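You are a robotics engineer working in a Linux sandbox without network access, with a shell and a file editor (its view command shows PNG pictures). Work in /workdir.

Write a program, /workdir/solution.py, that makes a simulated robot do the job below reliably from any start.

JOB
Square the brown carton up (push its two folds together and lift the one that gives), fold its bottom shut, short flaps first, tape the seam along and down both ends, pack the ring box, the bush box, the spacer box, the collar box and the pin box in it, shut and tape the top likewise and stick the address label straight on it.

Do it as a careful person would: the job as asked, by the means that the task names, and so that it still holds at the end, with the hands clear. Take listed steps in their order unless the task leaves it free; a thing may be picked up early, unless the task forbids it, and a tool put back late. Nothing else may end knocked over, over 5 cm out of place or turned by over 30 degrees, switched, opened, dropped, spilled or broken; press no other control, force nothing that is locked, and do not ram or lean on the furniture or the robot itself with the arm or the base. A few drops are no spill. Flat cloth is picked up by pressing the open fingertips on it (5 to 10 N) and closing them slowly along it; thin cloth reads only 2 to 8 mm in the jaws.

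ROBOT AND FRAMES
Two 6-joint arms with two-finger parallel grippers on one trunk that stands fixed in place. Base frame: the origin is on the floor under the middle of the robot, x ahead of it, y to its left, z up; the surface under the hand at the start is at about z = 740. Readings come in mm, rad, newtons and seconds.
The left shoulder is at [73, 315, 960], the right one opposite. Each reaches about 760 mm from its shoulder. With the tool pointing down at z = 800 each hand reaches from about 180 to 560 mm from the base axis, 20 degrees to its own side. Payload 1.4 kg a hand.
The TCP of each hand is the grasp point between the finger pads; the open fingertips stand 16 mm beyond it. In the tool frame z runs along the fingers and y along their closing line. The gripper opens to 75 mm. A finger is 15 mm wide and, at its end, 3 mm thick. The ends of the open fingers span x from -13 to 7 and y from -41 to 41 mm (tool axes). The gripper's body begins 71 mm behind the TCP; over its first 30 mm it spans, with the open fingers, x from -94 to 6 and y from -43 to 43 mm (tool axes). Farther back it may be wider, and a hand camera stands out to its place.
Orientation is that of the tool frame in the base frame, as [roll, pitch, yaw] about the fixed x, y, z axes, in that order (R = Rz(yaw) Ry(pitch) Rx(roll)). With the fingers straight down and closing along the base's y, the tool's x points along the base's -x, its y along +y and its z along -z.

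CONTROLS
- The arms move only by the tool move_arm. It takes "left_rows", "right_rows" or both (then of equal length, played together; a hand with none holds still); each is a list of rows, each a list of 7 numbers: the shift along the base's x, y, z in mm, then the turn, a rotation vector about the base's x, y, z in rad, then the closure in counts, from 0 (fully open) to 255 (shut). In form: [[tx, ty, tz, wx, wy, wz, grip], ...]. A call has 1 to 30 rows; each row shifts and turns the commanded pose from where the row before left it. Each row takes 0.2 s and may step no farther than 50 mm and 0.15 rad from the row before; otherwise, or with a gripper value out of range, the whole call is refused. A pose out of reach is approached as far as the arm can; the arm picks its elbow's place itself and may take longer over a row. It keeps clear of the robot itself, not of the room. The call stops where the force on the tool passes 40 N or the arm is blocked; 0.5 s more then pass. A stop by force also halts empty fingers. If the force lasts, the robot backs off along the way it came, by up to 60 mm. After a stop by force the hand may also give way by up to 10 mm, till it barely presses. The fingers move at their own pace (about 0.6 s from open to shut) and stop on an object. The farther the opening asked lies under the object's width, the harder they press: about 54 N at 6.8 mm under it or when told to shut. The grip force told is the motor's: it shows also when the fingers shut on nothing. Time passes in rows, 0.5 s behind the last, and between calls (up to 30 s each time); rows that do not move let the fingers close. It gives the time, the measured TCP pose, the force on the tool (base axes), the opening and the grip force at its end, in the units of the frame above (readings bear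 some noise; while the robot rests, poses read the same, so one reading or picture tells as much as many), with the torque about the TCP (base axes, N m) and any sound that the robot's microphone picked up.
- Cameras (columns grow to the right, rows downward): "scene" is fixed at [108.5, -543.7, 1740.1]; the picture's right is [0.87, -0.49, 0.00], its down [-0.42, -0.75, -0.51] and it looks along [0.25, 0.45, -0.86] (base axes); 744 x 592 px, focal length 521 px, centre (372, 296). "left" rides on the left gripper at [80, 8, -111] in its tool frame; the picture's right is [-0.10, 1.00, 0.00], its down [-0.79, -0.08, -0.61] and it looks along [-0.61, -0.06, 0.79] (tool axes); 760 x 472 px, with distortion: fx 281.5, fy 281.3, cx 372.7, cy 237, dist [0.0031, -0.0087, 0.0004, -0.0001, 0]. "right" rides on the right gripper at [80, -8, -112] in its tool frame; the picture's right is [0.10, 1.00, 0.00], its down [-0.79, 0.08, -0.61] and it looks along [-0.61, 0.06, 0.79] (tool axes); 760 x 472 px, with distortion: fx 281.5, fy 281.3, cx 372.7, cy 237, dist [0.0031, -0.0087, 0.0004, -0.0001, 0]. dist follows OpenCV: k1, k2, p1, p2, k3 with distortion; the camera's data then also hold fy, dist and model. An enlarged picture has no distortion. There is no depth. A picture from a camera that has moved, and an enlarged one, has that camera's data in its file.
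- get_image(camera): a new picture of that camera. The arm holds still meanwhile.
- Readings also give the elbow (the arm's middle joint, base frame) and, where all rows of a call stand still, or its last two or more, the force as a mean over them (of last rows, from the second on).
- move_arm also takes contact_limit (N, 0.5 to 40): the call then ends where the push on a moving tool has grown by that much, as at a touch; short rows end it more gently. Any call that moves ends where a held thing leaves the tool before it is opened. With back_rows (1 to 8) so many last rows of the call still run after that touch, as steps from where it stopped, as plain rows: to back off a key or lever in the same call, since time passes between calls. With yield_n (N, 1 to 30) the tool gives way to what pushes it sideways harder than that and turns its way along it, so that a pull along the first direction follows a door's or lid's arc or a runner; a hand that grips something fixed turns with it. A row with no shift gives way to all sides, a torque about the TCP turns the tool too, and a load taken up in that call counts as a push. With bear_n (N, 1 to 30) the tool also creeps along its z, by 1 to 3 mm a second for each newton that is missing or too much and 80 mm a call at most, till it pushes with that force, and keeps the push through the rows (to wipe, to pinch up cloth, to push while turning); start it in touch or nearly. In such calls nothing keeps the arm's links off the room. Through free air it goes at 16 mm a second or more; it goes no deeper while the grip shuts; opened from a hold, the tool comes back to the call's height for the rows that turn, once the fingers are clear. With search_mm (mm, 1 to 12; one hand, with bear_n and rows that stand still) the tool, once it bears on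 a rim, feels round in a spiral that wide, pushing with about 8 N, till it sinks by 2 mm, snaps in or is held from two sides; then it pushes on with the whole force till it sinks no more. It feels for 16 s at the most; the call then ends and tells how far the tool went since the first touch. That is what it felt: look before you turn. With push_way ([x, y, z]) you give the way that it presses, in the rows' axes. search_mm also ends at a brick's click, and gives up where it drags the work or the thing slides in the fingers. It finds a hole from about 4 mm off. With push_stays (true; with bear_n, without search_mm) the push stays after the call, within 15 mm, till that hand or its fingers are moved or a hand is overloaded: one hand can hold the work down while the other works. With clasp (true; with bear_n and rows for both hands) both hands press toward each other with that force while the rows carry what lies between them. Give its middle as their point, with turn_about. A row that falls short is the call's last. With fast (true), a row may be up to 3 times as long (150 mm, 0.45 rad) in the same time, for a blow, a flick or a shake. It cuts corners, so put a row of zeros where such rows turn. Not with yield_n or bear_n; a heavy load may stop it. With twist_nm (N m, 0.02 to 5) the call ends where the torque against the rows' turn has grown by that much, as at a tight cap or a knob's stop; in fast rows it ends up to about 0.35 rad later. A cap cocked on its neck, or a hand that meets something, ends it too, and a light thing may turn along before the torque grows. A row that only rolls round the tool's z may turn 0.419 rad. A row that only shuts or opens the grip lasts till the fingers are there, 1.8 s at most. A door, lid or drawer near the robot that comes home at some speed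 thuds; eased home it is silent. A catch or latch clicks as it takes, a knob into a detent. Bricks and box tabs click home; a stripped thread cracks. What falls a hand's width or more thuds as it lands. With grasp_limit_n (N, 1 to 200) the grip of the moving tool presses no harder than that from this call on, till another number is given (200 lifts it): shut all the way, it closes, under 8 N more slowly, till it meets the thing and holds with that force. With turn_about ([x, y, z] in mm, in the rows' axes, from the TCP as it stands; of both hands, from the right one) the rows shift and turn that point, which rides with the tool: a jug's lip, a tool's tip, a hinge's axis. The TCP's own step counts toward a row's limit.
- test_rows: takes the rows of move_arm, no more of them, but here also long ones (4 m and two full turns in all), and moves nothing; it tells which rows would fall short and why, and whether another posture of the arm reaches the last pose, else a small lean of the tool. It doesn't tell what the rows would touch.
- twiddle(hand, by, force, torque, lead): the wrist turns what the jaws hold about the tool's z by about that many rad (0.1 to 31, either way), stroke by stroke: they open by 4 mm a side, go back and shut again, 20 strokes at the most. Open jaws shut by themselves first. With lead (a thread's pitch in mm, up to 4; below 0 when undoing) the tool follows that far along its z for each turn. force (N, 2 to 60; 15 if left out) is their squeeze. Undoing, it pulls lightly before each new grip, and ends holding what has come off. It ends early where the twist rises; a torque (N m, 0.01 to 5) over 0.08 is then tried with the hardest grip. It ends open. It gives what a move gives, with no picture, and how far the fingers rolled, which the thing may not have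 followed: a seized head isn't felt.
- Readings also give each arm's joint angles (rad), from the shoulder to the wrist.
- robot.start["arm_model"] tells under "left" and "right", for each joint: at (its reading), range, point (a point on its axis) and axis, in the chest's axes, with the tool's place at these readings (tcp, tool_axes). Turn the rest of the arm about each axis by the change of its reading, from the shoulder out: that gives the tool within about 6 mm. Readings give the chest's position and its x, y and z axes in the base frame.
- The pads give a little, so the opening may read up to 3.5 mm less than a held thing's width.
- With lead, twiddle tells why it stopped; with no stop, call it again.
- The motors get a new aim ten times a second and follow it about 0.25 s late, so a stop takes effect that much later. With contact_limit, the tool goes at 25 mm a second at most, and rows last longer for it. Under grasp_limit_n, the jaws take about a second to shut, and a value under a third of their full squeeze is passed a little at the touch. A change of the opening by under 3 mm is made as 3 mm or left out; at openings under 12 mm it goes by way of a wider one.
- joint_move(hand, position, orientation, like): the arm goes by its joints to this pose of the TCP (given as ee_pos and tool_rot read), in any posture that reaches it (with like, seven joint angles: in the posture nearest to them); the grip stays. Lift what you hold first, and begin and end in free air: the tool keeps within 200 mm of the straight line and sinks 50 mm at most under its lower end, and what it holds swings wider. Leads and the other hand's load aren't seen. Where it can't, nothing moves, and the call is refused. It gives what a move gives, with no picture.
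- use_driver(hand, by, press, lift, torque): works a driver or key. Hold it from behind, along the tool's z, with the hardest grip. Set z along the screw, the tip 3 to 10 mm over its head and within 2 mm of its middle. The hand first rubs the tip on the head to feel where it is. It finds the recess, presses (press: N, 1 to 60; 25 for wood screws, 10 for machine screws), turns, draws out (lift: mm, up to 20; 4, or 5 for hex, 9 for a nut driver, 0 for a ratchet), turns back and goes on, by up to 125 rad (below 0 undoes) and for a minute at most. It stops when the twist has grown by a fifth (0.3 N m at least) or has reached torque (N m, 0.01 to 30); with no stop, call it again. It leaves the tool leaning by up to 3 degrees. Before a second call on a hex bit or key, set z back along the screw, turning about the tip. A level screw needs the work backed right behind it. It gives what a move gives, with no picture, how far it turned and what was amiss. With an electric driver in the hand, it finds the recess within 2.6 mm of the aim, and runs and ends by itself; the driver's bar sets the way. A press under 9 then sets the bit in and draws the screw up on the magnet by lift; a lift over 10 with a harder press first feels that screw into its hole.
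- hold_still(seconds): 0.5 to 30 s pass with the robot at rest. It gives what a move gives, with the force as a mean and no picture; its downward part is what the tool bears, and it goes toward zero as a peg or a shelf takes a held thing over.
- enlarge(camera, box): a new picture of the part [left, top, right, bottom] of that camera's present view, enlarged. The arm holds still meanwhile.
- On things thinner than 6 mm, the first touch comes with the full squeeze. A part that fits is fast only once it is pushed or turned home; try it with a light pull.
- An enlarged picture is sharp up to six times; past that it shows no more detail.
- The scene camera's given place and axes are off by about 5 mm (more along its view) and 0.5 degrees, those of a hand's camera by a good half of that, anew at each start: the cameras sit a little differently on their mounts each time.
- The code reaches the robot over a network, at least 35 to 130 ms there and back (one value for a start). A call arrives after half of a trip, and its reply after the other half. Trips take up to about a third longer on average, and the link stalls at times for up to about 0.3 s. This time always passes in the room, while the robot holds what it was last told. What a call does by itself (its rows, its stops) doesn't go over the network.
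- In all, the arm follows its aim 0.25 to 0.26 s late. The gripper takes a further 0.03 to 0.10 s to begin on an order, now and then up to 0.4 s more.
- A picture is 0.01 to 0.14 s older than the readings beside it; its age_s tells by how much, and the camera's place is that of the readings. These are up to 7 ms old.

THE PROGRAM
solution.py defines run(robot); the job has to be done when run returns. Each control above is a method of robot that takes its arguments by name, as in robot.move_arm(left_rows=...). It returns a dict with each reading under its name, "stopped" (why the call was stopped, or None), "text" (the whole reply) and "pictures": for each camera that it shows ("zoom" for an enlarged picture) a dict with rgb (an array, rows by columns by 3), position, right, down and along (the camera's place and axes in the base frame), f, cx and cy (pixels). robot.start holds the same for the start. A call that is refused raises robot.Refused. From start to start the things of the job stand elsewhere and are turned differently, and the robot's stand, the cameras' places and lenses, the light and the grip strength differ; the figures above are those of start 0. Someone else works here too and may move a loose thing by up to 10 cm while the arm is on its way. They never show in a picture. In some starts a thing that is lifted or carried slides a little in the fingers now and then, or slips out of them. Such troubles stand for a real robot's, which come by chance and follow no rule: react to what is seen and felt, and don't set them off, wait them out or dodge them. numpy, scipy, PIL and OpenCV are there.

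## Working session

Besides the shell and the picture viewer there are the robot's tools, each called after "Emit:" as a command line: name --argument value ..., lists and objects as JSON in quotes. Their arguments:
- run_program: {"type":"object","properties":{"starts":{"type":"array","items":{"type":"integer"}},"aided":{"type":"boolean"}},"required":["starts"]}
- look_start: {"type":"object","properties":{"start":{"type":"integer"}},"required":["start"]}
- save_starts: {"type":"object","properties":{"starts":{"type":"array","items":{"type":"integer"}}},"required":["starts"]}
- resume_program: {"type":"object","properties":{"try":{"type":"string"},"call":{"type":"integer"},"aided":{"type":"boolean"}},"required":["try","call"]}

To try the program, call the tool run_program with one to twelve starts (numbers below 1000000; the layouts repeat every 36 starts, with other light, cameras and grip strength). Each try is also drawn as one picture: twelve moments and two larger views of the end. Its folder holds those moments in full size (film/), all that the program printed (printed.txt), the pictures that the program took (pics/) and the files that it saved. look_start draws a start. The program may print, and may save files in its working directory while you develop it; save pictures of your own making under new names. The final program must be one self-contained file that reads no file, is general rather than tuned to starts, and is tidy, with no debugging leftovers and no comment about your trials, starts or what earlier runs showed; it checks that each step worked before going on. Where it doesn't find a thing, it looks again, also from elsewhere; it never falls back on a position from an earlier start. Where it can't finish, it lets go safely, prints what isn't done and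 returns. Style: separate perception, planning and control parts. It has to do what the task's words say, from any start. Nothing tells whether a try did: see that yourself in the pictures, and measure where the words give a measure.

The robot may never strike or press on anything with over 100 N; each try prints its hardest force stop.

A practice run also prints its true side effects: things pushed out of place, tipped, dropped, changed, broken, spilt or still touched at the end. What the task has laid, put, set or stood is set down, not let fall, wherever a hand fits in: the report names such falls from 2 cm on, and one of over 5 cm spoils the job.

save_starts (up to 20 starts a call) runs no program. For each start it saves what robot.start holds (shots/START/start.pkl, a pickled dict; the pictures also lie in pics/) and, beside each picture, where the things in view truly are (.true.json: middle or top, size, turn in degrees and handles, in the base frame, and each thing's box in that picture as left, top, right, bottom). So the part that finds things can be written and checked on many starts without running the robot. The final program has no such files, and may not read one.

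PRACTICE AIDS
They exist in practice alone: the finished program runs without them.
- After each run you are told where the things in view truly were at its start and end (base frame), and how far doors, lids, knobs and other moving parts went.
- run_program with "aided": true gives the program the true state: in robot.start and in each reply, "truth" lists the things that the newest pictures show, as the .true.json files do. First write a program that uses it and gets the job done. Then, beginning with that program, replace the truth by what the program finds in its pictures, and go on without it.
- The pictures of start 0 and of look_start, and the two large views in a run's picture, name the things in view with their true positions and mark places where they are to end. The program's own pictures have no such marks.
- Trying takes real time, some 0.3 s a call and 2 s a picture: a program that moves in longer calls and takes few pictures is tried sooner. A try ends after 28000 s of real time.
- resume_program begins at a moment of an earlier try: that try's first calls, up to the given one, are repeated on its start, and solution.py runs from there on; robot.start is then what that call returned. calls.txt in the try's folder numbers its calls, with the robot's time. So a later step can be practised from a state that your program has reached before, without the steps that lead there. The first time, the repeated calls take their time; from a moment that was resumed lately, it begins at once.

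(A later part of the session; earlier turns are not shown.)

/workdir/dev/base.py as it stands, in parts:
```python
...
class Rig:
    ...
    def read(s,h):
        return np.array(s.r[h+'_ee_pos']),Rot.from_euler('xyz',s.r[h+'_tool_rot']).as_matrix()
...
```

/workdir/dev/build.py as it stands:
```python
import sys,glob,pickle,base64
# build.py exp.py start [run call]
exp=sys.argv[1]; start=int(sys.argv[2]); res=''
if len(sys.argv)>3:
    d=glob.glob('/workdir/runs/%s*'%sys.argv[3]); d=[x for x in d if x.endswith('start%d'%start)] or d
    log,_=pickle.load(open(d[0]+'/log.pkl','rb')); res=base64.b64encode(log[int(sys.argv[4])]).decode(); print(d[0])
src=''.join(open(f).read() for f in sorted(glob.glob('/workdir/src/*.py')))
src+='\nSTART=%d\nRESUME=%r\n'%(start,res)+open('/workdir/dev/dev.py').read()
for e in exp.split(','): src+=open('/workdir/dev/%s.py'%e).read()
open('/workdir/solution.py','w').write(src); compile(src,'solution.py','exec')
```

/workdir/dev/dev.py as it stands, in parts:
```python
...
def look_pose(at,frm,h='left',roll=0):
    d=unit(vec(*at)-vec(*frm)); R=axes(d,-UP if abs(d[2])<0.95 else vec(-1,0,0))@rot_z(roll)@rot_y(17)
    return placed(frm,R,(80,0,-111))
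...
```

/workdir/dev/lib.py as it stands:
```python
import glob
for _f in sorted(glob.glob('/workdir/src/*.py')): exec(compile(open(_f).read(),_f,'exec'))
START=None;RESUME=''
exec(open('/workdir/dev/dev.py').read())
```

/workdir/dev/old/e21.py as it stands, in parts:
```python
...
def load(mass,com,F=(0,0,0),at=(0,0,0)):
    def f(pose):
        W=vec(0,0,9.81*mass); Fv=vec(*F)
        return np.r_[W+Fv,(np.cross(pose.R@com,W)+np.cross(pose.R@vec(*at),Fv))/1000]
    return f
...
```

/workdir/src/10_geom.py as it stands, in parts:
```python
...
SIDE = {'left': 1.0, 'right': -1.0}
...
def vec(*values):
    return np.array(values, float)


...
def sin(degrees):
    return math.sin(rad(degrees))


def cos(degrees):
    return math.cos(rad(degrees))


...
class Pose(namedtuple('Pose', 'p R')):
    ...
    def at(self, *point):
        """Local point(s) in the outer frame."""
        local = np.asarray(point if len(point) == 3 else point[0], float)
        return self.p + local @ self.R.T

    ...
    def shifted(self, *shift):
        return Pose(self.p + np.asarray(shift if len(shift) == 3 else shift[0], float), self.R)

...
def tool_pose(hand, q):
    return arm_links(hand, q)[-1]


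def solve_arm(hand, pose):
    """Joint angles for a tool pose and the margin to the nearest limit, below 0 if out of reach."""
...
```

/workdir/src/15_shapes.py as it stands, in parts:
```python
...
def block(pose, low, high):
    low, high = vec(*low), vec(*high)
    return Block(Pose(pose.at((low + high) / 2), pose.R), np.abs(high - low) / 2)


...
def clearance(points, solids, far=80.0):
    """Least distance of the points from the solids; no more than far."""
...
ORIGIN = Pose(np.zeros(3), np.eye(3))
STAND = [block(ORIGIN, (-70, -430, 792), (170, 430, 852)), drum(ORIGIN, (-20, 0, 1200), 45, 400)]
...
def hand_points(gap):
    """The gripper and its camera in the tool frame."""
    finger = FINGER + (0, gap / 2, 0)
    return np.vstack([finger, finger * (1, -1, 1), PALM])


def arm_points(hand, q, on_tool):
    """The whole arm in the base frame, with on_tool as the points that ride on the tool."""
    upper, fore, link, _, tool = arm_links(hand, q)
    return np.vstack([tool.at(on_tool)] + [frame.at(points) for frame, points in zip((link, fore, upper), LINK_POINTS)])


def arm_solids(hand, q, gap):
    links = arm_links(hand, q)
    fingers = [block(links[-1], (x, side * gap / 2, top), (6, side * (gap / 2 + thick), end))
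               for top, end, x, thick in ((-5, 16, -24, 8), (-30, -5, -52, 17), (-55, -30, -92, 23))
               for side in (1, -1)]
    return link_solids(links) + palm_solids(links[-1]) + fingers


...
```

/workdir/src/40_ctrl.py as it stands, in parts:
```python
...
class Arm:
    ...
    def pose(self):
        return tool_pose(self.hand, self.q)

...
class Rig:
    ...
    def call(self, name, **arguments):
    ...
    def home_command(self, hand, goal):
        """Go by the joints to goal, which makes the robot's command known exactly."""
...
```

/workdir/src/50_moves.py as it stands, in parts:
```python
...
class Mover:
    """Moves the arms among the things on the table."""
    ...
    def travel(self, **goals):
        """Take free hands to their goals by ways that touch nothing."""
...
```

View /workdir/view/m.png

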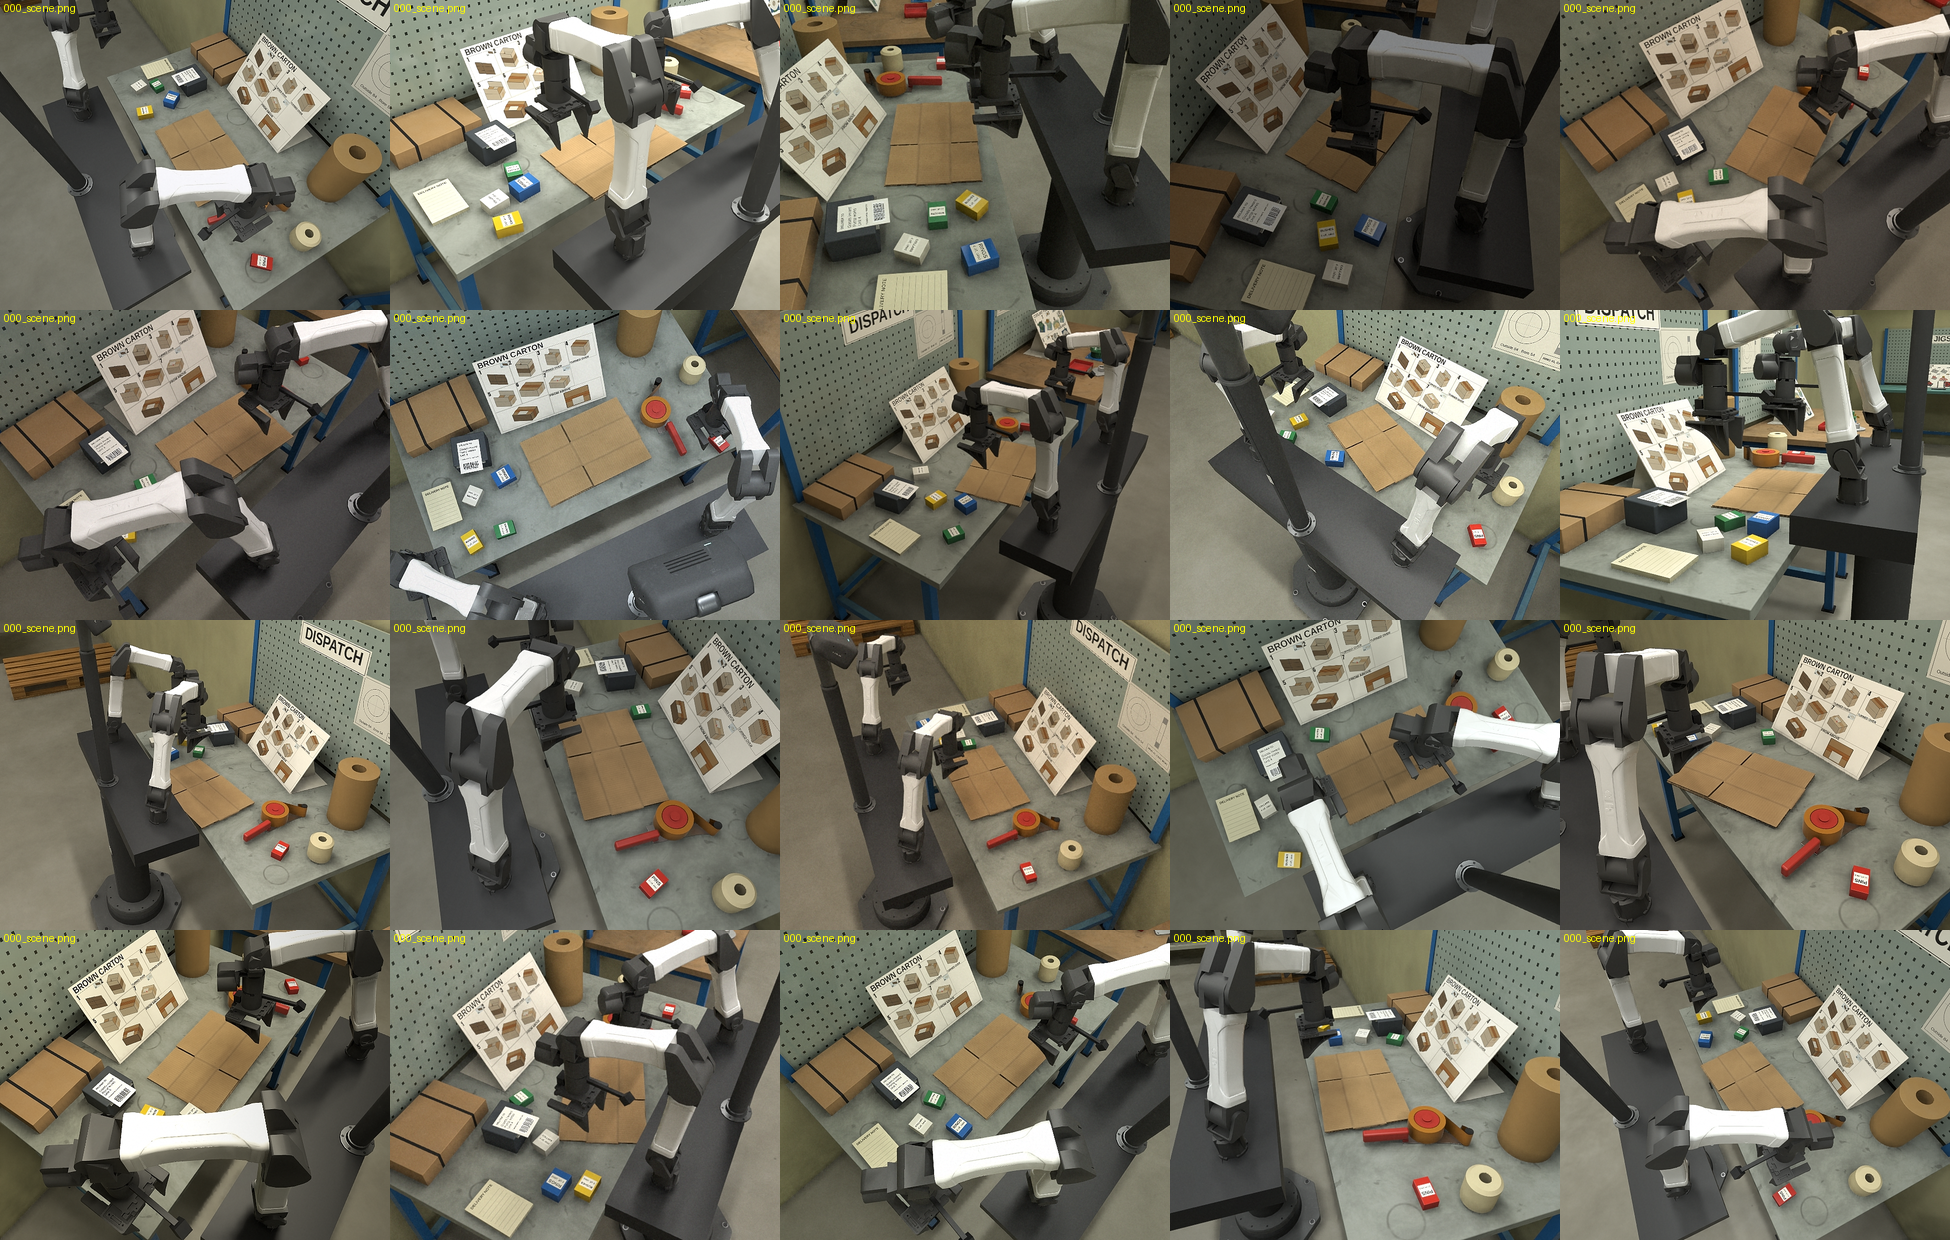

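```bash
cd /workdir && cat > dev/t2.py <<'E'
exec(open('/workdir/dev/lib.py').read())
import json
R={}
for s in range(36):
    for f in glob.glob('shots/%d/pics/*.true.json'%s):
        d=json.load(open(f)); d=d if isinstance(d,list) else d.get('things',d)
        for t in d:
            if 'centre' in t and 'now' not in t: R.setdefault(t['name'],{})[s]=t
pickle.dump(R,open('dev/truth.pkl','wb'))
for k,v in R.items():
    c=np.array([t['centre']+[t.get('yaw',0)] for t in v.values()]); print('%-22s'%k,len(v),c.min(0),c.max(0),list(v.values())[0].get('size'))
V=[((170,440,1110),(290,480,740),0),((260,440,1130),(560,520,740),0),((300,290,1140),(620,290,740),0),((200,300,1130),(330,290,740),0),
((250,200,1130),(380,10,740),0),((260,240,1090),(640,-30,780),0),((420,360,1090),(470,20,740),0),((400,400,1160),(450,220,740),-50),((400,230,1140),(470,480,740),50),
((330,290,1080),(760,130,860),70),((250,330,1090),(760,330,860),-70),((150,470,1060),(450,150,740),-40),((380,230,1200),(560,60,740),40),((430,450,1080),(620,330,740),20)]
for f,a,r in V:
    P=look_pose(a,f,roll=r); q,m=solve_arm('left',P); pts=arm_points('left',q,hand_points(75)); 
    print(np.round(q),'m %.0f'%m,P.p,'zmin %.0f ymin %.0f xmax %.0f'%(P.at(hand_points(75))[:,2].min(),pts[:,1].min(),pts[:,0].max()))
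E
python3 dev/t2.py
```

```text
brown carton           36 [ 317.  -27.  742. -111.] [520. 153. 742. -63.] [240.0, 101.0, 4.0]
ring box               36 [ 255.  135.  760. -179.] [533. 506. 760. 177.] [54.0, 72.0, 40.0]
bush box               36 [ 224.  196.  757. -157.] [515. 527. 757. 179.] [48.0, 70.0, 34.0]
spacer box             36 [ 221.   63.  755. -173.] [716. 554. 755. 179.] [46.0, 66.0, 30.0]
collar box             36 [ 249.  140.  756. -168.] [671. 534. 756. 171.] [50.0, 64.0, 32.0]
pin box                36 [ 291. -626.  754. -138.] [ 579. -380.  754.  179.] [40.0, 70.0, 28.0]
address label          36 [ 459.  230.  815. -108.] [715. 424. 815. -76.] [76.0, 114.0, 0.0]
red tape gun           10 [ 375. -373.  769.  -11.] [ 522. -247.  769.   15.] [307.0, 125.0, 58.0]
delivery note pad      8 [430. 470. 746. -93.] [580. 570. 746. -93.] [105.0, 148.0, 12.0]
twine spool            7 [ 510. -570.  785.  -90.] [ 610. -470.  785.  -90.] [84.0, 84.0, 90.0]
label feeder           4 [ 485.  277.  777. -100.] [555. 369. 777. -76.] [120.0, 118.0, 75.0]
[-38.   3.  96.  79.  89. -20.] m 9 [ 249.3  466.4 1001.7] zmin 985 ymin 263 xmax 380
[-29.  11.  76.  73.  85. -14.] m 15 [ 371.3  469.7 1056.1] zmin 1039 ymin 260 xmax 456
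[ 2. 11. 72. 75. 91.  2.] m 13 [ 415.3  290.  1066.4] zmin 1049 ymin 230 xmax 497
[ 2. -2. 97. 84. 90. -2.] m 4 [ 282.6  293.6 1021.1] zmin 1005 ymin 226 xmax 419
[ 37.   7.  82.  78.  86. -18.] m 10 [ 308.6  114.3 1040.8] zmin 1024 ymin 12 xmax 409
[ 21. -10. 103.  49.  81. -11.] m 39 [ 367.8  163.4 1054.9] zmin 1039 ymin 90 xmax 437
[  4.  23.  66.  85.  63. -77.] m 3 [ 437.8  239.1 1028.4] zmin 1011 ymin 169 xmax 532
[ -7.  55.  14. 123.  76. -36.] m -35 [ 453.5  333.4 1053.1] zmin 1025 ymin 247 xmax 587
[  5.  55.  14. 121. 114.  35.] m -33 [ 457.9  311.7 1046.8] zmin 1015 ymin 200 xmax 592
[ 30. -14. 129.   9. 114. -64.] m 46 [ 431.1  208.2 1037.6] zmin 994 ymin 103 xmax 466
[-39. -16. 125.  27.  43.  41.] m 41 [ 374.3  371.4 1050.5] zmin 1007 ymin 213 xmax 407
[-46.   4. 100.  93.  51. -64.] m -5 [ 255.8  398.5 1010.9] zmin 975 ymin 265 xmax 346
[ 31.  27.  43.  93.  97. -51.] m -5 [ 426.8  146.9 1101.9] zmin 1074 ymin 33 xmax 483
[ -8.  33.  59.  71.  83. -58.] m 17 [511.5 380.7 994.8] zmin 970 ymin 261 xmax 598
```

```bash
cd /workdir && cat > dev/e11.py <<'E'
SURVEY=[(35,7,84,76,86,-18),(30,-14,129,9,114,-64),(21,-10,103,49,81,-11),(10,5,135,-35,75,100),(4,23,70,78,58,-77),(2,11,72,75,91,2),(2,-2,100,80,90,-2),
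(-8,33,59,71,83,-58),(-12,28,67,70,120,60),(-20,2,130,-15,55,-100),(-29,11,76,73,85,-14),(-38,3,96,78,90,-20),(-39,-16,125,27,43,41),(-46,6,100,70,45,-64)]
class Unknown:
    def solids(s,*a): return STAND+[block(ORIGIN,(170,-900,700),(1000,900,880)),block(ORIGIN,(630,-700,700),(1000,700,1030))]
@guarded
def run(g):
    M=Mover(g,Unknown()); g.mem['views']=V=[]
    def shoot():
        for h in SIDE:
            g.call('get_image',camera=h); V.append((h,g[h].read.copy(),g[h].lead.copy()))
    for h in SIDE: g.home_command(h,g[h].pose.shifted(0,0,15))
    for a,b in zip(SURVEY,SURVEY[::-1]):
        M.travel(left=tool_pose('left',vec(*a)),right=tool_pose('right',vec(*b))); shoot()
E
cat > dev/t3.py <<'E'
exec(open('/workdir/dev/lib.py').read()); exec(open('/workdir/dev/e11.py').read())
for a,b in zip(SURVEY,SURVEY[::-1]):
    q=vec(*a); P=tool_pose('left',q); pts=arm_points('left',q,hand_points(75)); cam=P.at(80,8,-111); d=P.R@vec(-sin(17),0,cos(17))
    print(a,P.p,'room %.0f apart %.0f'%(clearance(P.at(hand_points(75)),Unknown().solids()),clearance(pts,arm_solids('right',vec(*b),75))),'cam',cam,'at',cam+d*(cam[2]-740)/-d[2])
E
python3 dev/t3.py; python3 dev/build.py e11 -1
```

```text
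(35, 7, 84, 76, 86, -18) [ 316.4  122.9 1033.7] room 80 apart 80 cam [ 260.6  210.8 1122.8] at [396.9  30.2 740. ]
(30, -14, 129, 9, 114, -64) [ 429.5  206.5 1033.7] room 80 apart 80 cam [ 333.   289.6 1084.4] at [987.9  45.5 740. ]
(21, -10, 103, 49, 81, -11) [ 366.8  163.3 1051.7] room 80 apart 80 cam [ 263.6  245.9 1087.8] at [682.7 -51.  740. ]
(10, 5, 135, -35, 75, 100) [ 502.4  135.8 1023.4] room 77 apart 80 cam [ 373.8  109.  1062.4] at [1361.6  -32.6  740. ]
(4, 23, 70, 78, 58, -77) [ 453.8  220.6 1013.7] room 80 apart 80 cam [ 444.5  348.  1063.4] at [502.7 -34.2 740. ]
(2, 11, 72, 75, 91, 2) [ 415.3  289.  1069.3] room 80 apart 80 cam [ 299.5  296.3 1142.2] at [625.4 298.8 740. ]
(2, -2, 100, 80, 90, -2) [ 286.1  293.6 1007.5] room 80 apart 80 cam [ 203.   307.3 1115.6] at [332.1 298.8 740. ]
(-8, 33, 59, 71, 83, -58) [512.8 380.6 993. ] room 51 apart 80 cam [ 437.9  456.  1079.6] at [626.7 333.3 740. ]
(-12, 28, 67, 70, 120, 60) [473.4 439.2 996.8] room 80 apart 80 cam [ 436.3  316.7 1046. ] at [518.  675.1 740. ]
(-20, 2, 130, -15, 55, -100) [ 516.8  402.5 1004.6] room 80 apart 80 cam [ 443.7  511.1 1045.1] at [1159.2   -9.9  740. ]
(-29, 11, 76, 73, 85, -14) [ 371.6  468.3 1051.2] room 80 apart 80 cam [ 259.2  447.9 1127. ] at [547.8 522.  740. ]
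(-38, 3, 96, 78, 90, -20) [ 252.8  469.8 1002.4] room 80 apart 80 cam [ 169.8  449.1 1109.5] at [294.4 496.6 740. ]
(-39, -16, 125, 27, 43, 41) [ 374.3  372.7 1048. ] room 80 apart 80 cam [ 247.3  333.5 1081.3] at [991.8 337.2 740. ]
(-46, 6, 100, 70, 45, -64) [329.9 450.5 992.3] room 80 apart 80 cam [ 214.5  520.8 1015.5] at [634.8 244.1 740. ]
```

Emit:
run_program --starts '[0,1,2,3,4,5,6,7,8,9,10,11]'

```text
start 0: the program ran to its end; ended at 72 s after 46 calls; force stops 0; side effects: none; picture: runs/060_start0/film.png
truly, at the start (base frame, mm): brown carton middle [436.0, 46.0, 742.0], turned -91.0 degrees; ring box middle [445.0, 283.0, 760.0], turned -51.0 degrees; brown carton inside top [391.0, 47.0, 828.0], turned -91.0 degrees; bush box middle [304.0, 273.0, 757.0], turned 76.0 degrees; spacer box middle [423.0, 403.0, 755.0], turned -173.0 degrees; collar box middle [344.0, 436.0, 756.0], turned -77.0 degrees; pin box middle [389.0, -514.0, 754.0], turned -132.0 degrees; address label middle [550.0, 335.0, 815.0], turned -90.0 degrees; red tape gun middle [451.0, -323.0, 769.0], turned -11.0 degrees; delivery note pad middle [480.0, 520.0, 746.0], turned -93.0 degrees; brown carton right bottom flap middle [343.0, -158.0, 745.0], turned to -0.0 degrees (shut 90.0, open 0.0); twine spool middle [560.0, -520.0, 785.0], turned -90.0 degrees; brown carton back bottom flap middle [340.0, -123.0, 752.0], turned to 0.0 degrees (shut 90.0, open 0.0); brown carton right wall middle [433.0, -159.0, 745.0], turned to 2.0 degrees (shut 90.0, open 0.0); brown carton back wall middle [434.0, -124.0, 752.0], turned to 178.0 degrees (shut 90.0, open 0.0); brown carton back top flap middle [527.0, -125.0, 752.0], turned to 0.0 degrees (shut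 90.0, open 0.0)
truly, at the end (base frame, mm): brown carton middle [436.0, 46.0, 742.0], turned -91.0 degrees; ring box middle [445.0, 283.0, 760.0], turned -51.0 degrees; brown carton inside top [391.0, 47.0, 828.0], turned -91.0 degrees; bush box middle [304.0, 273.0, 757.0], turned 76.0 degrees; spacer box middle [423.0, 403.0, 755.0], turned -173.0 degrees; collar box middle [344.0, 436.0, 756.0], turned -77.0 degrees; pin box middle [389.0, -514.0, 754.0], turned -132.0 degrees; address label middle [550.0, 335.0, 815.0], turned -90.0 degrees; brown carton back bottom flap middle [340.0, -123.0, 752.0], turned to 0.0 degrees (shut 90.0, open 0.0); delivery note pad middle [480.0, 520.0, 746.0], turned -93.0 degrees; brown carton back wall middle [434.0, -124.0, 752.0], turned to 178.0 degrees (shut 90.0, open 0.0); brown carton front bottom flap middle [342.0, 47.0, 742.0], turned to 0.0 degrees (shut 90.0, open 0.0); label feeder middle [576.0, 335.0, 777.0], turned -90.0 degrees; brown carton left bottom flap middle [346.0, 82.0, 749.0], turned to 0.0 degrees (shut 90.0, open 0.0); brown carton back top flap middle [527.0, -125.0, 752.0], turned to 0.0 degrees (shut 90.0, open 0.0); brown carton left wall middle [436.0, 81.0, 749.0], turned to 2.0 degrees (shut 90.0, open 0.0)
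truly, parts that move: brown carton right bottom flap turns from 90 (shut) to 0 (open) degrees: -0 at the start, -0 to -0 on the way, -0 at the end; brown carton back bottom flap turns from 90 (shut) to 0 (open) degrees: 0 at the start, 0 to 0 on the way, 0 at the end; brown carton right wall turns from 90 (shut) to 0 (open) degrees: 2 at the start, 2 to 2 on the way, 2 at the end; brown carton back wall turns from 90 (shut) to 0 (open) degrees: 178 at the start, 178 to 178 on the way, 178 at the end; brown carton back top flap turns from 90 (shut) to 0 (open) degrees: 0 at the start, 0 to 0 on the way, 0 at the end; brown carton left bottom flap turns from 90 (shut) to 0 (open) degrees: 0 at the start, 0 to 0 on the way, 0 at the end; brown carton front bottom flap turns from 90 (shut) to 0 (open) degrees: 0 at the start, 0 to 0 on the way, 0 at the end; brown carton left wall turns from 90 (shut) to 0 (open) degrees: 2 at the start, 2 to 2 on the way, 2 at the end

start 1: the program ran to its end; ended at 71 s after 46 calls; force stops 0; side effects: none; picture: runs/060_start1/film.png
truly, at the start (base frame, mm): brown carton middle [441.0, 65.0, 742.0], turned -90.0 degrees; ring box middle [463.0, 315.0, 760.0], turned 2.0 degrees; brown carton inside top [397.0, 65.0, 828.0], turned -90.0 degrees; bush box middle [372.0, 427.0, 757.0], turned 162.0 degrees; spacer box middle [546.0, 300.0, 755.0], turned 70.0 degrees; collar box middle [467.0, 410.0, 756.0], turned 5.0 degrees; pin box middle [531.0, -488.0, 754.0], turned 36.0 degrees; address label middle [664.0, 286.0, 815.0], turned -88.0 degrees; brown carton back bottom flap middle [347.0, -105.0, 752.0], turned to 0.0 degrees (shut 90.0, open 0.0); brown carton front bottom flap middle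 [347.0, 65.0, 742.0], turned to 0.0 degrees (shut 90.0, open 0.0); brown carton right bottom flap middle [350.0, -140.0, 745.0], turned to -0.0 degrees (shut 90.0, open 0.0); brown carton left bottom flap middle [352.0, 100.0, 749.0], turned to 0.0 degrees (shut 90.0, open 0.0); brown carton back wall middle [440.0, -105.0, 752.0], turned to 178.0 degrees (shut 90.0, open 0.0); brown carton left wall middle [441.0, 100.0, 749.0], turned to 2.0 degrees (shut 90.0, open 0.0); brown carton back top flap middle [534.0, -106.0, 752.0], turned to 0.0 degrees (shut 90.0, open 0.0); brown carton front top flap middle [535.0, 64.0, 742.0], turned to 0.0 degrees (shut 90.0, open 0.0)
truly, at the end (base frame, mm): brown carton middle [441.0, 65.0, 742.0], turned -90.0 degrees; ring box middle [463.0, 315.0, 760.0], turned 2.0 degrees; brown carton inside top [397.0, 65.0, 828.0], turned -90.0 degrees; bush box middle [372.0, 427.0, 757.0], turned 162.0 degrees; spacer box middle [546.0, 300.0, 755.0], turned 70.0 degrees; collar box middle [467.0, 410.0, 756.0], turned 5.0 degrees; pin box middle [531.0, -488.0, 754.0], turned 36.0 degrees; address label middle [664.0, 286.0, 815.0], turned -88.0 degrees; brown carton back bottom flap middle [347.0, -105.0, 752.0], turned to 0.0 degrees (shut 90.0, open 0.0); brown carton right bottom flap middle [350.0, -140.0, 745.0], turned to -0.0 degrees (shut 90.0, open 0.0); brown carton back wall middle [440.0, -105.0, 752.0], turned to 178.0 degrees (shut 90.0, open 0.0); brown carton front bottom flap middle [347.0, 65.0, 742.0], turned to 0.0 degrees (shut 90.0, open 0.0); brown carton back top flap middle [534.0, -106.0, 752.0], turned to 0.0 degrees (shut 90.0, open 0.0); delivery note pad middle [580.0, 520.0, 746.0], turned -93.0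 degrees; brown carton left bottom flap middle [352.0, 100.0, 749.0], turned to 0.0 degrees (shut 90.0, open 0.0); brown carton left wall middle [441.0, 100.0, 749.0], turned to 2.0 degrees (shut 90.0, open 0.0)
truly, parts that move: brown carton back bottom flap turns from 90 (shut) to 0 (open) degrees: 0 at the start, 0 to 0 on the way, 0 at the end; brown carton front bottom flap turns from 90 (shut) to 0 (open) degrees: 0 at the start, 0 to 0 on the way, 0 at the end; brown carton right bottom flap turns from 90 (shut) to 0 (open) degrees: -0 at the start, -0 to -0 on the way, -0 at the end; brown carton left bottom flap turns from 90 (shut) to 0 (open) degrees: 0 at the start, 0 to 0 on the way, 0 at the end; brown carton back wall turns from 90 (shut) to 0 (open) degrees: 178 at the start, 178 to 178 on the way, 178 at the end; brown carton left wall turns from 90 (shut) to 0 (open) degrees: 2 at the start, 2 to 2 on the way, 2 at the end; brown carton back top flap turns from 90 (shut) to 0 (open) degrees: 0 at the start, 0 to 0 on the way, 0 at the end; brown carton front top flap turns from 90 (shut) to 0 (open) degrees: 0 at the start, 0 to 0 on the way, 0 at the end
  !! reach left [ 281.5  278.3 1036. ] [ 5.2 -0.5 92.2 87.8 90.4  3.6] 0.2

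start 2: the program ran to its end; ended at 69 s after 46 calls; force stops 0; side effects: none; picture: runs/060_start2/film.png
truly, at the start (base frame, mm): brown carton middle [464.0, -27.0, 742.0], turned -93.0 degrees; ring box middle [379.0, 353.0, 760.0], turned 102.0 degrees; brown carton inside top [420.0, -24.0, 828.0], turned -93.0 degrees; bush box middle [377.0, 196.0, 757.0], turned -134.0 degrees; spacer box middle [466.0, 216.0, 755.0], turned 0.0 degrees; collar box middle [528.0, 309.0, 756.0], turned 64.0 degrees; pin box middle [407.0, -626.0, 754.0], turned -5.0 degrees; address label middle [632.0, 243.0, 815.0], turned -83.0 degrees; brown carton back bottom flap middle [360.0, -191.0, 752.0], turned to 0.0 degrees (shut 90.0, open 0.0); brown carton front bottom flap middle [371.0, -21.0, 742.0], turned to 0.0 degrees (shut 90.0, open 0.0); brown carton left bottom flap middle [377.0, 14.0, 749.0], turned to 0.0 degrees (shut 90.0, open 0.0); brown carton back wall middle [454.0, -196.0, 752.0], turned to 178.0 degrees (shut 90.0, open 0.0); brown carton left wall middle [466.0, 8.0, 749.0], turned to 2.0 degrees (shut 90.0, open 0.0); brown carton back top flap middle [548.0, -202.0, 752.0], turned to 0.0 degrees (shut 90.0, open 0.0); brown carton front top flap middle [558.0, -32.0, 742.0], turned to 0.0 degrees (shut 90.0, open 0.0); brown carton left top flap middle [556.0, 3.0, 749.0], turned to 0.0 degrees (shut 90.0, open 0.0)
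truly, at the end (base frame, mm): brown carton middle [464.0, -27.0, 742.0], turned -93.0 degrees; ring box middle [379.0, 353.0, 760.0], turned 102.0 degrees; brown carton inside top [420.0, -24.0, 828.0], turned -93.0 degrees; bush box middle [377.0, 196.0, 757.0], turned -134.0 degrees; spacer box middle [466.0, 216.0, 755.0], turned 0.0 degrees; collar box middle [528.0, 309.0, 756.0], turned 64.0 degrees; pin box middle [407.0, -626.0, 754.0], turned -5.0 degrees; address label middle [632.0, 243.0, 815.0], turned -83.0 degrees; brown carton back bottom flap middle [360.0, -191.0, 752.0], turned to 0.0 degrees (shut 90.0, open 0.0); brown carton front bottom flap middle [371.0, -21.0, 742.0], turned to 0.0 degrees (shut 90.0, open 0.0); brown carton back wall middle [454.0, -196.0, 752.0], turned to 178.0 degrees (shut 90.0, open 0.0); brown carton left bottom flap middle [377.0, 14.0, 749.0], turned to 0.0 degrees (shut 90.0, open 0.0); delivery note pad middle [530.0, 420.0, 746.0], turned -93.0 degrees; brown carton left wall middle [466.0, 8.0, 749.0], turned to 2.0 degrees (shut 90.0, open 0.0); brown carton back top flap middle [548.0, -202.0, 752.0], turned to 0.0 degrees (shut 90.0, open 0.0); brown carton front top flap middle [558.0, -32.0, 742.0], turned to 0.0 degrees (shut 90.0, open 0.0)
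truly, parts that move: brown carton back bottom flap turns from 90 (shut) to 0 (open) degrees: 0 at the start, 0 to 0 on the way, 0 at the end; brown carton front bottom flap turns from 90 (shut) to 0 (open) degrees: 0 at the start, 0 to 0 on the way, 0 at the end; brown carton left bottom flap turns from 90 (shut) to 0 (open) degrees: 0 at the start, 0 to 0 on the way, 0 at the end; brown carton back wall turns from 90 (shut) to 0 (open) degrees: 178 at the start, 178 to 178 on the way, 178 at the end; brown carton left wall turns from 90 (shut) to 0 (open) degrees: 2 at the start, 2 to 2 on the way, 2 at the end; brown carton back top flap turns from 90 (shut) to 0 (open) degrees: 0 at the start, 0 to 0 on the way, 0 at the end; brown carton front top flap turns from 90 (shut) to 0 (open) degrees: 0 at the start, 0 to 0 on the way, 0 at the end; brown carton left top flap turns from 90 (shut) to 0 (open) degrees: 0 at the start, 0 to 0 on the way, 0 at the end

start 3: the program ran to its end; ended at 69 s after 46 calls; force stops 0; side effects: none; picture: runs/060_start3/film.png
truly, at the start (base frame, mm): brown carton middle [452.0, 58.0, 742.0], turned -109.0 degrees; ring box middle [296.0, 328.0, 760.0], turned -103.0 degrees; brown carton inside top [409.0, 72.0, 828.0], turned -109.0 degrees; bush box middle [402.0, 366.0, 757.0], turned -157.0 degrees; spacer box middle [441.0, 271.0, 755.0], turned 80.0 degrees; collar box middle [349.0, 459.0, 756.0], turned 90.0 degrees; pin box middle [386.0, -478.0, 754.0], turned -40.0 degrees; address label middle [578.0, 368.0, 815.0], turned -96.0 degrees; red tape gun middle [422.0, -331.0, 769.0], turned -9.0 degrees; brown carton left bottom flap middle [378.0, 120.0, 749.0], turned to 0.0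 degrees (shut 90.0, open 0.0); brown carton front bottom flap middle [363.0, 89.0, 742.0], turned to 0.0 degrees (shut 90.0, open 0.0); twine spool middle [560.0, -520.0, 785.0], turned -90.0 degrees; brown carton right wall middle [384.0, -136.0, 745.0], turned to 2.0 degrees (shut 90.0, open 0.0); brown carton right top flap middle [469.0, -165.0, 745.0], turned to -0.0 degrees (shut 90.0, open 0.0); brown carton right bottom flap middle [299.0, -106.0, 745.0], turned to -0.0 degrees (shut 90.0, open 0.0); brown carton left wall middle [463.0, 91.0, 749.0], turned to 2.0 degrees (shut 90.0, open 0.0)
truly, at the end (base frame, mm): brown carton middle [452.0, 58.0, 742.0], turned -109.0 degrees; ring box middle [296.0, 328.0, 760.0], turned -103.0 degrees; brown carton inside top [409.0, 72.0, 828.0], turned -109.0 degrees; bush box middle [402.0, 366.0, 757.0], turned -157.0 degrees; spacer box middle [441.0, 271.0, 755.0], turned 80.0 degrees; collar box middle [349.0, 459.0, 756.0], turned 90.0 degrees; pin box middle [386.0, -478.0, 754.0], turned -40.0 degrees; address label middle [578.0, 368.0, 815.0], turned -96.0 degrees; brown carton back bottom flap middle [307.0, -72.0, 752.0], turned to 0.0 degrees (shut 90.0, open 0.0); brown carton right bottom flap middle [299.0, -106.0, 745.0], turned to -0.0 degrees (shut 90.0, open 0.0); delivery note pad middle [480.0, 520.0, 746.0], turned -93.0 degrees; brown carton back wall middle [396.0, -103.0, 752.0], turned to 178.0 degrees (shut 90.0, open 0.0); brown carton back top flap middle [484.0, -134.0, 752.0], turned to 0.0 degrees (shut 90.0, open 0.0); label feeder middle [604.0, 365.0, 777.0], turned -96.0 degrees; brown carton front bottom flap middle [363.0, 89.0, 742.0], turned to 0.0 degrees (shut 90.0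, open 0.0); red tape gun middle [422.0, -331.0, 769.0], turned -9.0 degrees
truly, parts that move: brown carton left bottom flap turns from 90 (shut) to 0 (open) degrees: 0 at the start, 0 to 0 on the way, 0 at the end; brown carton front bottom flap turns from 90 (shut) to 0 (open) degrees: 0 at the start, 0 to 0 on the way, 0 at the end; brown carton right wall turns from 90 (shut) to 0 (open) degrees: 2 at the start, 2 to 2 on the way, 2 at the end; brown carton right top flap turns from 90 (shut) to 0 (open) degrees: -0 at the start, -0 to -0 on the way, -0 at the end; brown carton right bottom flap turns from 90 (shut) to 0 (open) degrees: -0 at the start, -0 to -0 on the way, -0 at the end; brown carton left wall turns from 90 (shut) to 0 (open) degrees: 2 at the start, 2 to 2 on the way, 2 at the end; brown carton back bottom flap turns from 90 (shut) to 0 (open) degrees: 0 at the start, 0 to 0 on the way, 0 at the end; brown carton back wall turns from 90 (shut) to 0 (open) degrees: 178 at the start, 178 to 178 on the way, 178 at the end
  !! reach left [ 302.6  254.8 1036.8] [ 9.5  4.7 86.6 88.1 90.5  7.8] -0.1

start 4: the program ran to its end; ended at 69 s after 46 calls; force stops 0; side effects: none; picture: runs/060_start4/film.png
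truly, at the start (base frame, mm): brown carton middle [398.0, 55.0, 742.0], turned -70.0 degrees; ring box middle [329.0, 340.0, 760.0], turned 7.0 degrees; brown carton inside top [356.0, 40.0, 828.0], turned -70.0 degrees; bush box middle [446.0, 395.0, 757.0], turned 65.0 degrees; spacer box middle [454.0, 262.0, 755.0], turned 145.0 degrees; collar box middle [546.0, 404.0, 756.0], turned -14.0 degrees; pin box middle [431.0, -488.0, 754.0], turned 37.0 degrees; address label middle [602.0, 279.0, 815.0], turned -100.0 degrees; brown carton front bottom flap middle [310.0, 23.0, 742.0], turned to 0.0 degrees (shut 90.0, open 0.0); brown carton left bottom flap middle [301.0, 57.0, 749.0], turned to 0.0 degrees (shut 90.0, open 0.0); brown carton back bottom flap middle [369.0, -137.0, 752.0], turned to 0.0 degrees (shut 90.0, open 0.0); brown carton left wall middle [386.0, 88.0, 749.0], turned to 2.0 degrees (shut 90.0, open 0.0); brown carton back wall middle [457.0, -104.0, 752.0], turned to 178.0 degrees (shut 90.0, open 0.0); brown carton front top flap middle [486.0, 88.0, 742.0], turned to 0.0 degrees (shut 90.0, open 0.0); brown carton left top flap middle [470.0, 119.0, 749.0], turned to 0.0 degrees (shut 90.0, open 0.0); brown carton back top flap middle [545.0, -71.0, 752.0], turned to 0.0 degrees (shut 90.0, open 0.0)
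truly, at the end (base frame, mm): brown carton middle [398.0, 55.0, 742.0], turned -70.0 degrees; ring box middle [329.0, 340.0, 760.0], turned 7.0 degrees; brown carton inside top [356.0, 40.0, 828.0], turned -70.0 degrees; bush box middle [446.0, 395.0, 757.0], turned 65.0 degrees; spacer box middle [454.0, 262.0, 755.0], turned 145.0 degrees; collar box middle [546.0, 404.0, 756.0], turned -14.0 degrees; pin box middle [431.0, -488.0, 754.0], turned 37.0 degrees; address label middle [602.0, 279.0, 815.0], turned -100.0 degrees; brown carton back bottom flap middle [369.0, -137.0, 752.0], turned to 0.0 degrees (shut 90.0, open 0.0); brown carton back wall middle [457.0, -104.0, 752.0], turned to 178.0 degrees (shut 90.0, open 0.0); delivery note pad middle [530.0, 520.0, 746.0], turned -93.0 degrees; brown carton front bottom flap middle [310.0, 23.0, 742.0], turned to 0.0 degrees (shut 90.0, open 0.0); brown carton left bottom flap middle [301.0, 57.0, 749.0], turned to 0.0 degrees (shut 90.0, open 0.0); red tape gun middle [491.0, -278.0, 769.0], turned 1.0 degrees; brown carton left wall middle [386.0, 88.0, 749.0], turned to 2.0 degrees (shut 90.0, open 0.0); brown carton back top flap middle [545.0, -71.0, 752.0], turned to 0.0 degrees (shut 90.0, open 0.0)
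truly, parts that move: brown carton front bottom flap turns from 90 (shut) to 0 (open) degrees: 0 at the start, 0 to 0 on the way, 0 at the end; brown carton left bottom flap turns from 90 (shut) to 0 (open) degrees: 0 at the start, 0 to 0 on the way, 0 at the end; brown carton back bottom flap turns from 90 (shut) to 0 (open) degrees: 0 at the start, 0 to 0 on the way, 0 at the end; brown carton left wall turns from 90 (shut) to 0 (open) degrees: 2 at the start, 2 to 2 on the way, 2 at the end; brown carton back wall turns from 90 (shut) to 0 (open) degrees: 178 at the start, 178 to 178 on the way, 178 at the end; brown carton front top flap turns from 90 (shut) to 0 (open) degrees: 0 at the start, 0 to 0 on the way, 0 at the end; brown carton left top flap turns from 90 (shut) to 0 (open) degrees: 0 at the start, 0 to 0 on the way, 0 at the end; brown carton back top flap turns from 90 (shut) to 0 (open) degrees: 0 at the start, 0 to 0 on the way, 0 at the end

start 5: the program ran to its end; ended at 72 s after 46 calls; force stops 0; side effects: none; picture: runs/060_start5/film.png
truly, at the start (base frame, mm): brown carton middle [434.0, 129.0, 742.0], turned -97.0 degrees; ring box middle [365.0, 308.0, 760.0], turned 102.0 degrees; brown carton inside top [390.0, 134.0, 828.0], turned -97.0 degrees; bush box middle [391.0, 508.0, 757.0], turned -38.0 degrees; spacer box middle [473.0, 356.0, 755.0], turned -18.0 degrees; collar box middle [362.0, 408.0, 756.0], turned 154.0 degrees; pin box middle [497.0, -487.0, 754.0], turned -107.0 degrees; address label middle [632.0, 374.0, 815.0], turned -91.0 degrees; brown carton back bottom flap middle [321.0, -29.0, 752.0], turned to 0.0 degrees (shut 90.0, open 0.0); brown carton right bottom flap middle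 [320.0, -64.0, 745.0], turned to -0.0 degrees (shut 90.0, open 0.0); brown carton front bottom flap middle [341.0, 140.0, 742.0], turned to 0.0 degrees (shut 90.0, open 0.0); brown carton back wall middle [414.0, -40.0, 752.0], turned to 178.0 degrees (shut 90.0, open 0.0); brown carton left bottom flap middle [349.0, 174.0, 749.0], turned to 0.0 degrees (shut 90.0, open 0.0); brown carton left wall middle [438.0, 164.0, 749.0], turned to 2.0 degrees (shut 90.0, open 0.0); brown carton back top flap middle [507.0, -51.0, 752.0], turned to 0.0 degrees (shut 90.0, open 0.0); brown carton front top flap middle [527.0, 118.0, 742.0], turned to 0.0 degrees (shut 90.0, open 0.0)
truly, at the end (base frame, mm): brown carton middle [434.0, 129.0, 742.0], turned -97.0 degrees; ring box middle [365.0, 308.0, 760.0], turned 102.0 degrees; brown carton inside top [390.0, 134.0, 828.0], turned -97.0 degrees; bush box middle [391.0, 508.0, 757.0], turned -38.0 degrees; spacer box middle [473.0, 356.0, 755.0], turned -18.0 degrees; collar box middle [362.0, 408.0, 756.0], turned 154.0 degrees; pin box middle [497.0, -487.0, 754.0], turned -107.0 degrees; address label middle [632.0, 374.0, 815.0], turned -91.0 degrees; brown carton right bottom flap middle [320.0, -64.0, 745.0], turned to -0.0 degrees (shut 90.0, open 0.0); brown carton back bottom flap middle [321.0, -29.0, 752.0], turned to 0.0 degrees (shut 90.0, open 0.0); brown carton right wall middle [409.0, -75.0, 745.0], turned to 2.0 degrees (shut 90.0, open 0.0); brown carton back wall middle [414.0, -40.0, 752.0], turned to 178.0 degrees (shut 90.0, open 0.0); delivery note pad middle [530.0, 570.0, 746.0], turned -93.0 degrees; brown carton right top flap middle [499.0, -85.0, 745.0], turned to -0.0 degrees (shut 90.0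, open 0.0); brown carton back top flap middle [507.0, -51.0, 752.0], turned to 0.0 degrees (shut 90.0, open 0.0); brown carton left bottom flap middle [349.0, 174.0, 749.0], turned to 0.0 degrees (shut 90.0, open 0.0)
truly, parts that move: brown carton back bottom flap turns from 90 (shut) to 0 (open) degrees: 0 at the start, 0 to 0 on the way, 0 at the end; brown carton right bottom flap turns from 90 (shut) to 0 (open) degrees: -0 at the start, -0 to -0 on the way, -0 at the end; brown carton front bottom flap turns from 90 (shut) to 0 (open) degrees: 0 at the start, 0 to 0 on the way, 0 at the end; brown carton back wall turns from 90 (shut) to 0 (open) degrees: 178 at the start, 178 to 178 on the way, 178 at the end; brown carton left bottom flap turns from 90 (shut) to 0 (open) degrees: 0 at the start, 0 to 0 on the way, 0 at the end; brown carton left wall turns from 90 (shut) to 0 (open) degrees: 2 at the start, 2 to 2 on the way, 2 at the end; brown carton back top flap turns from 90 (shut) to 0 (open) degrees: 0 at the start, 0 to 0 on the way, 0 at the end; brown carton front top flap turns from 90 (shut) to 0 (open) degrees: 0 at the start, 0 to 0 on the way, 0 at the end

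start 6: the program ran to its end; ended at 69 s after 46 calls; force stops 0; side effects: none; picture: runs/060_start6/film.png
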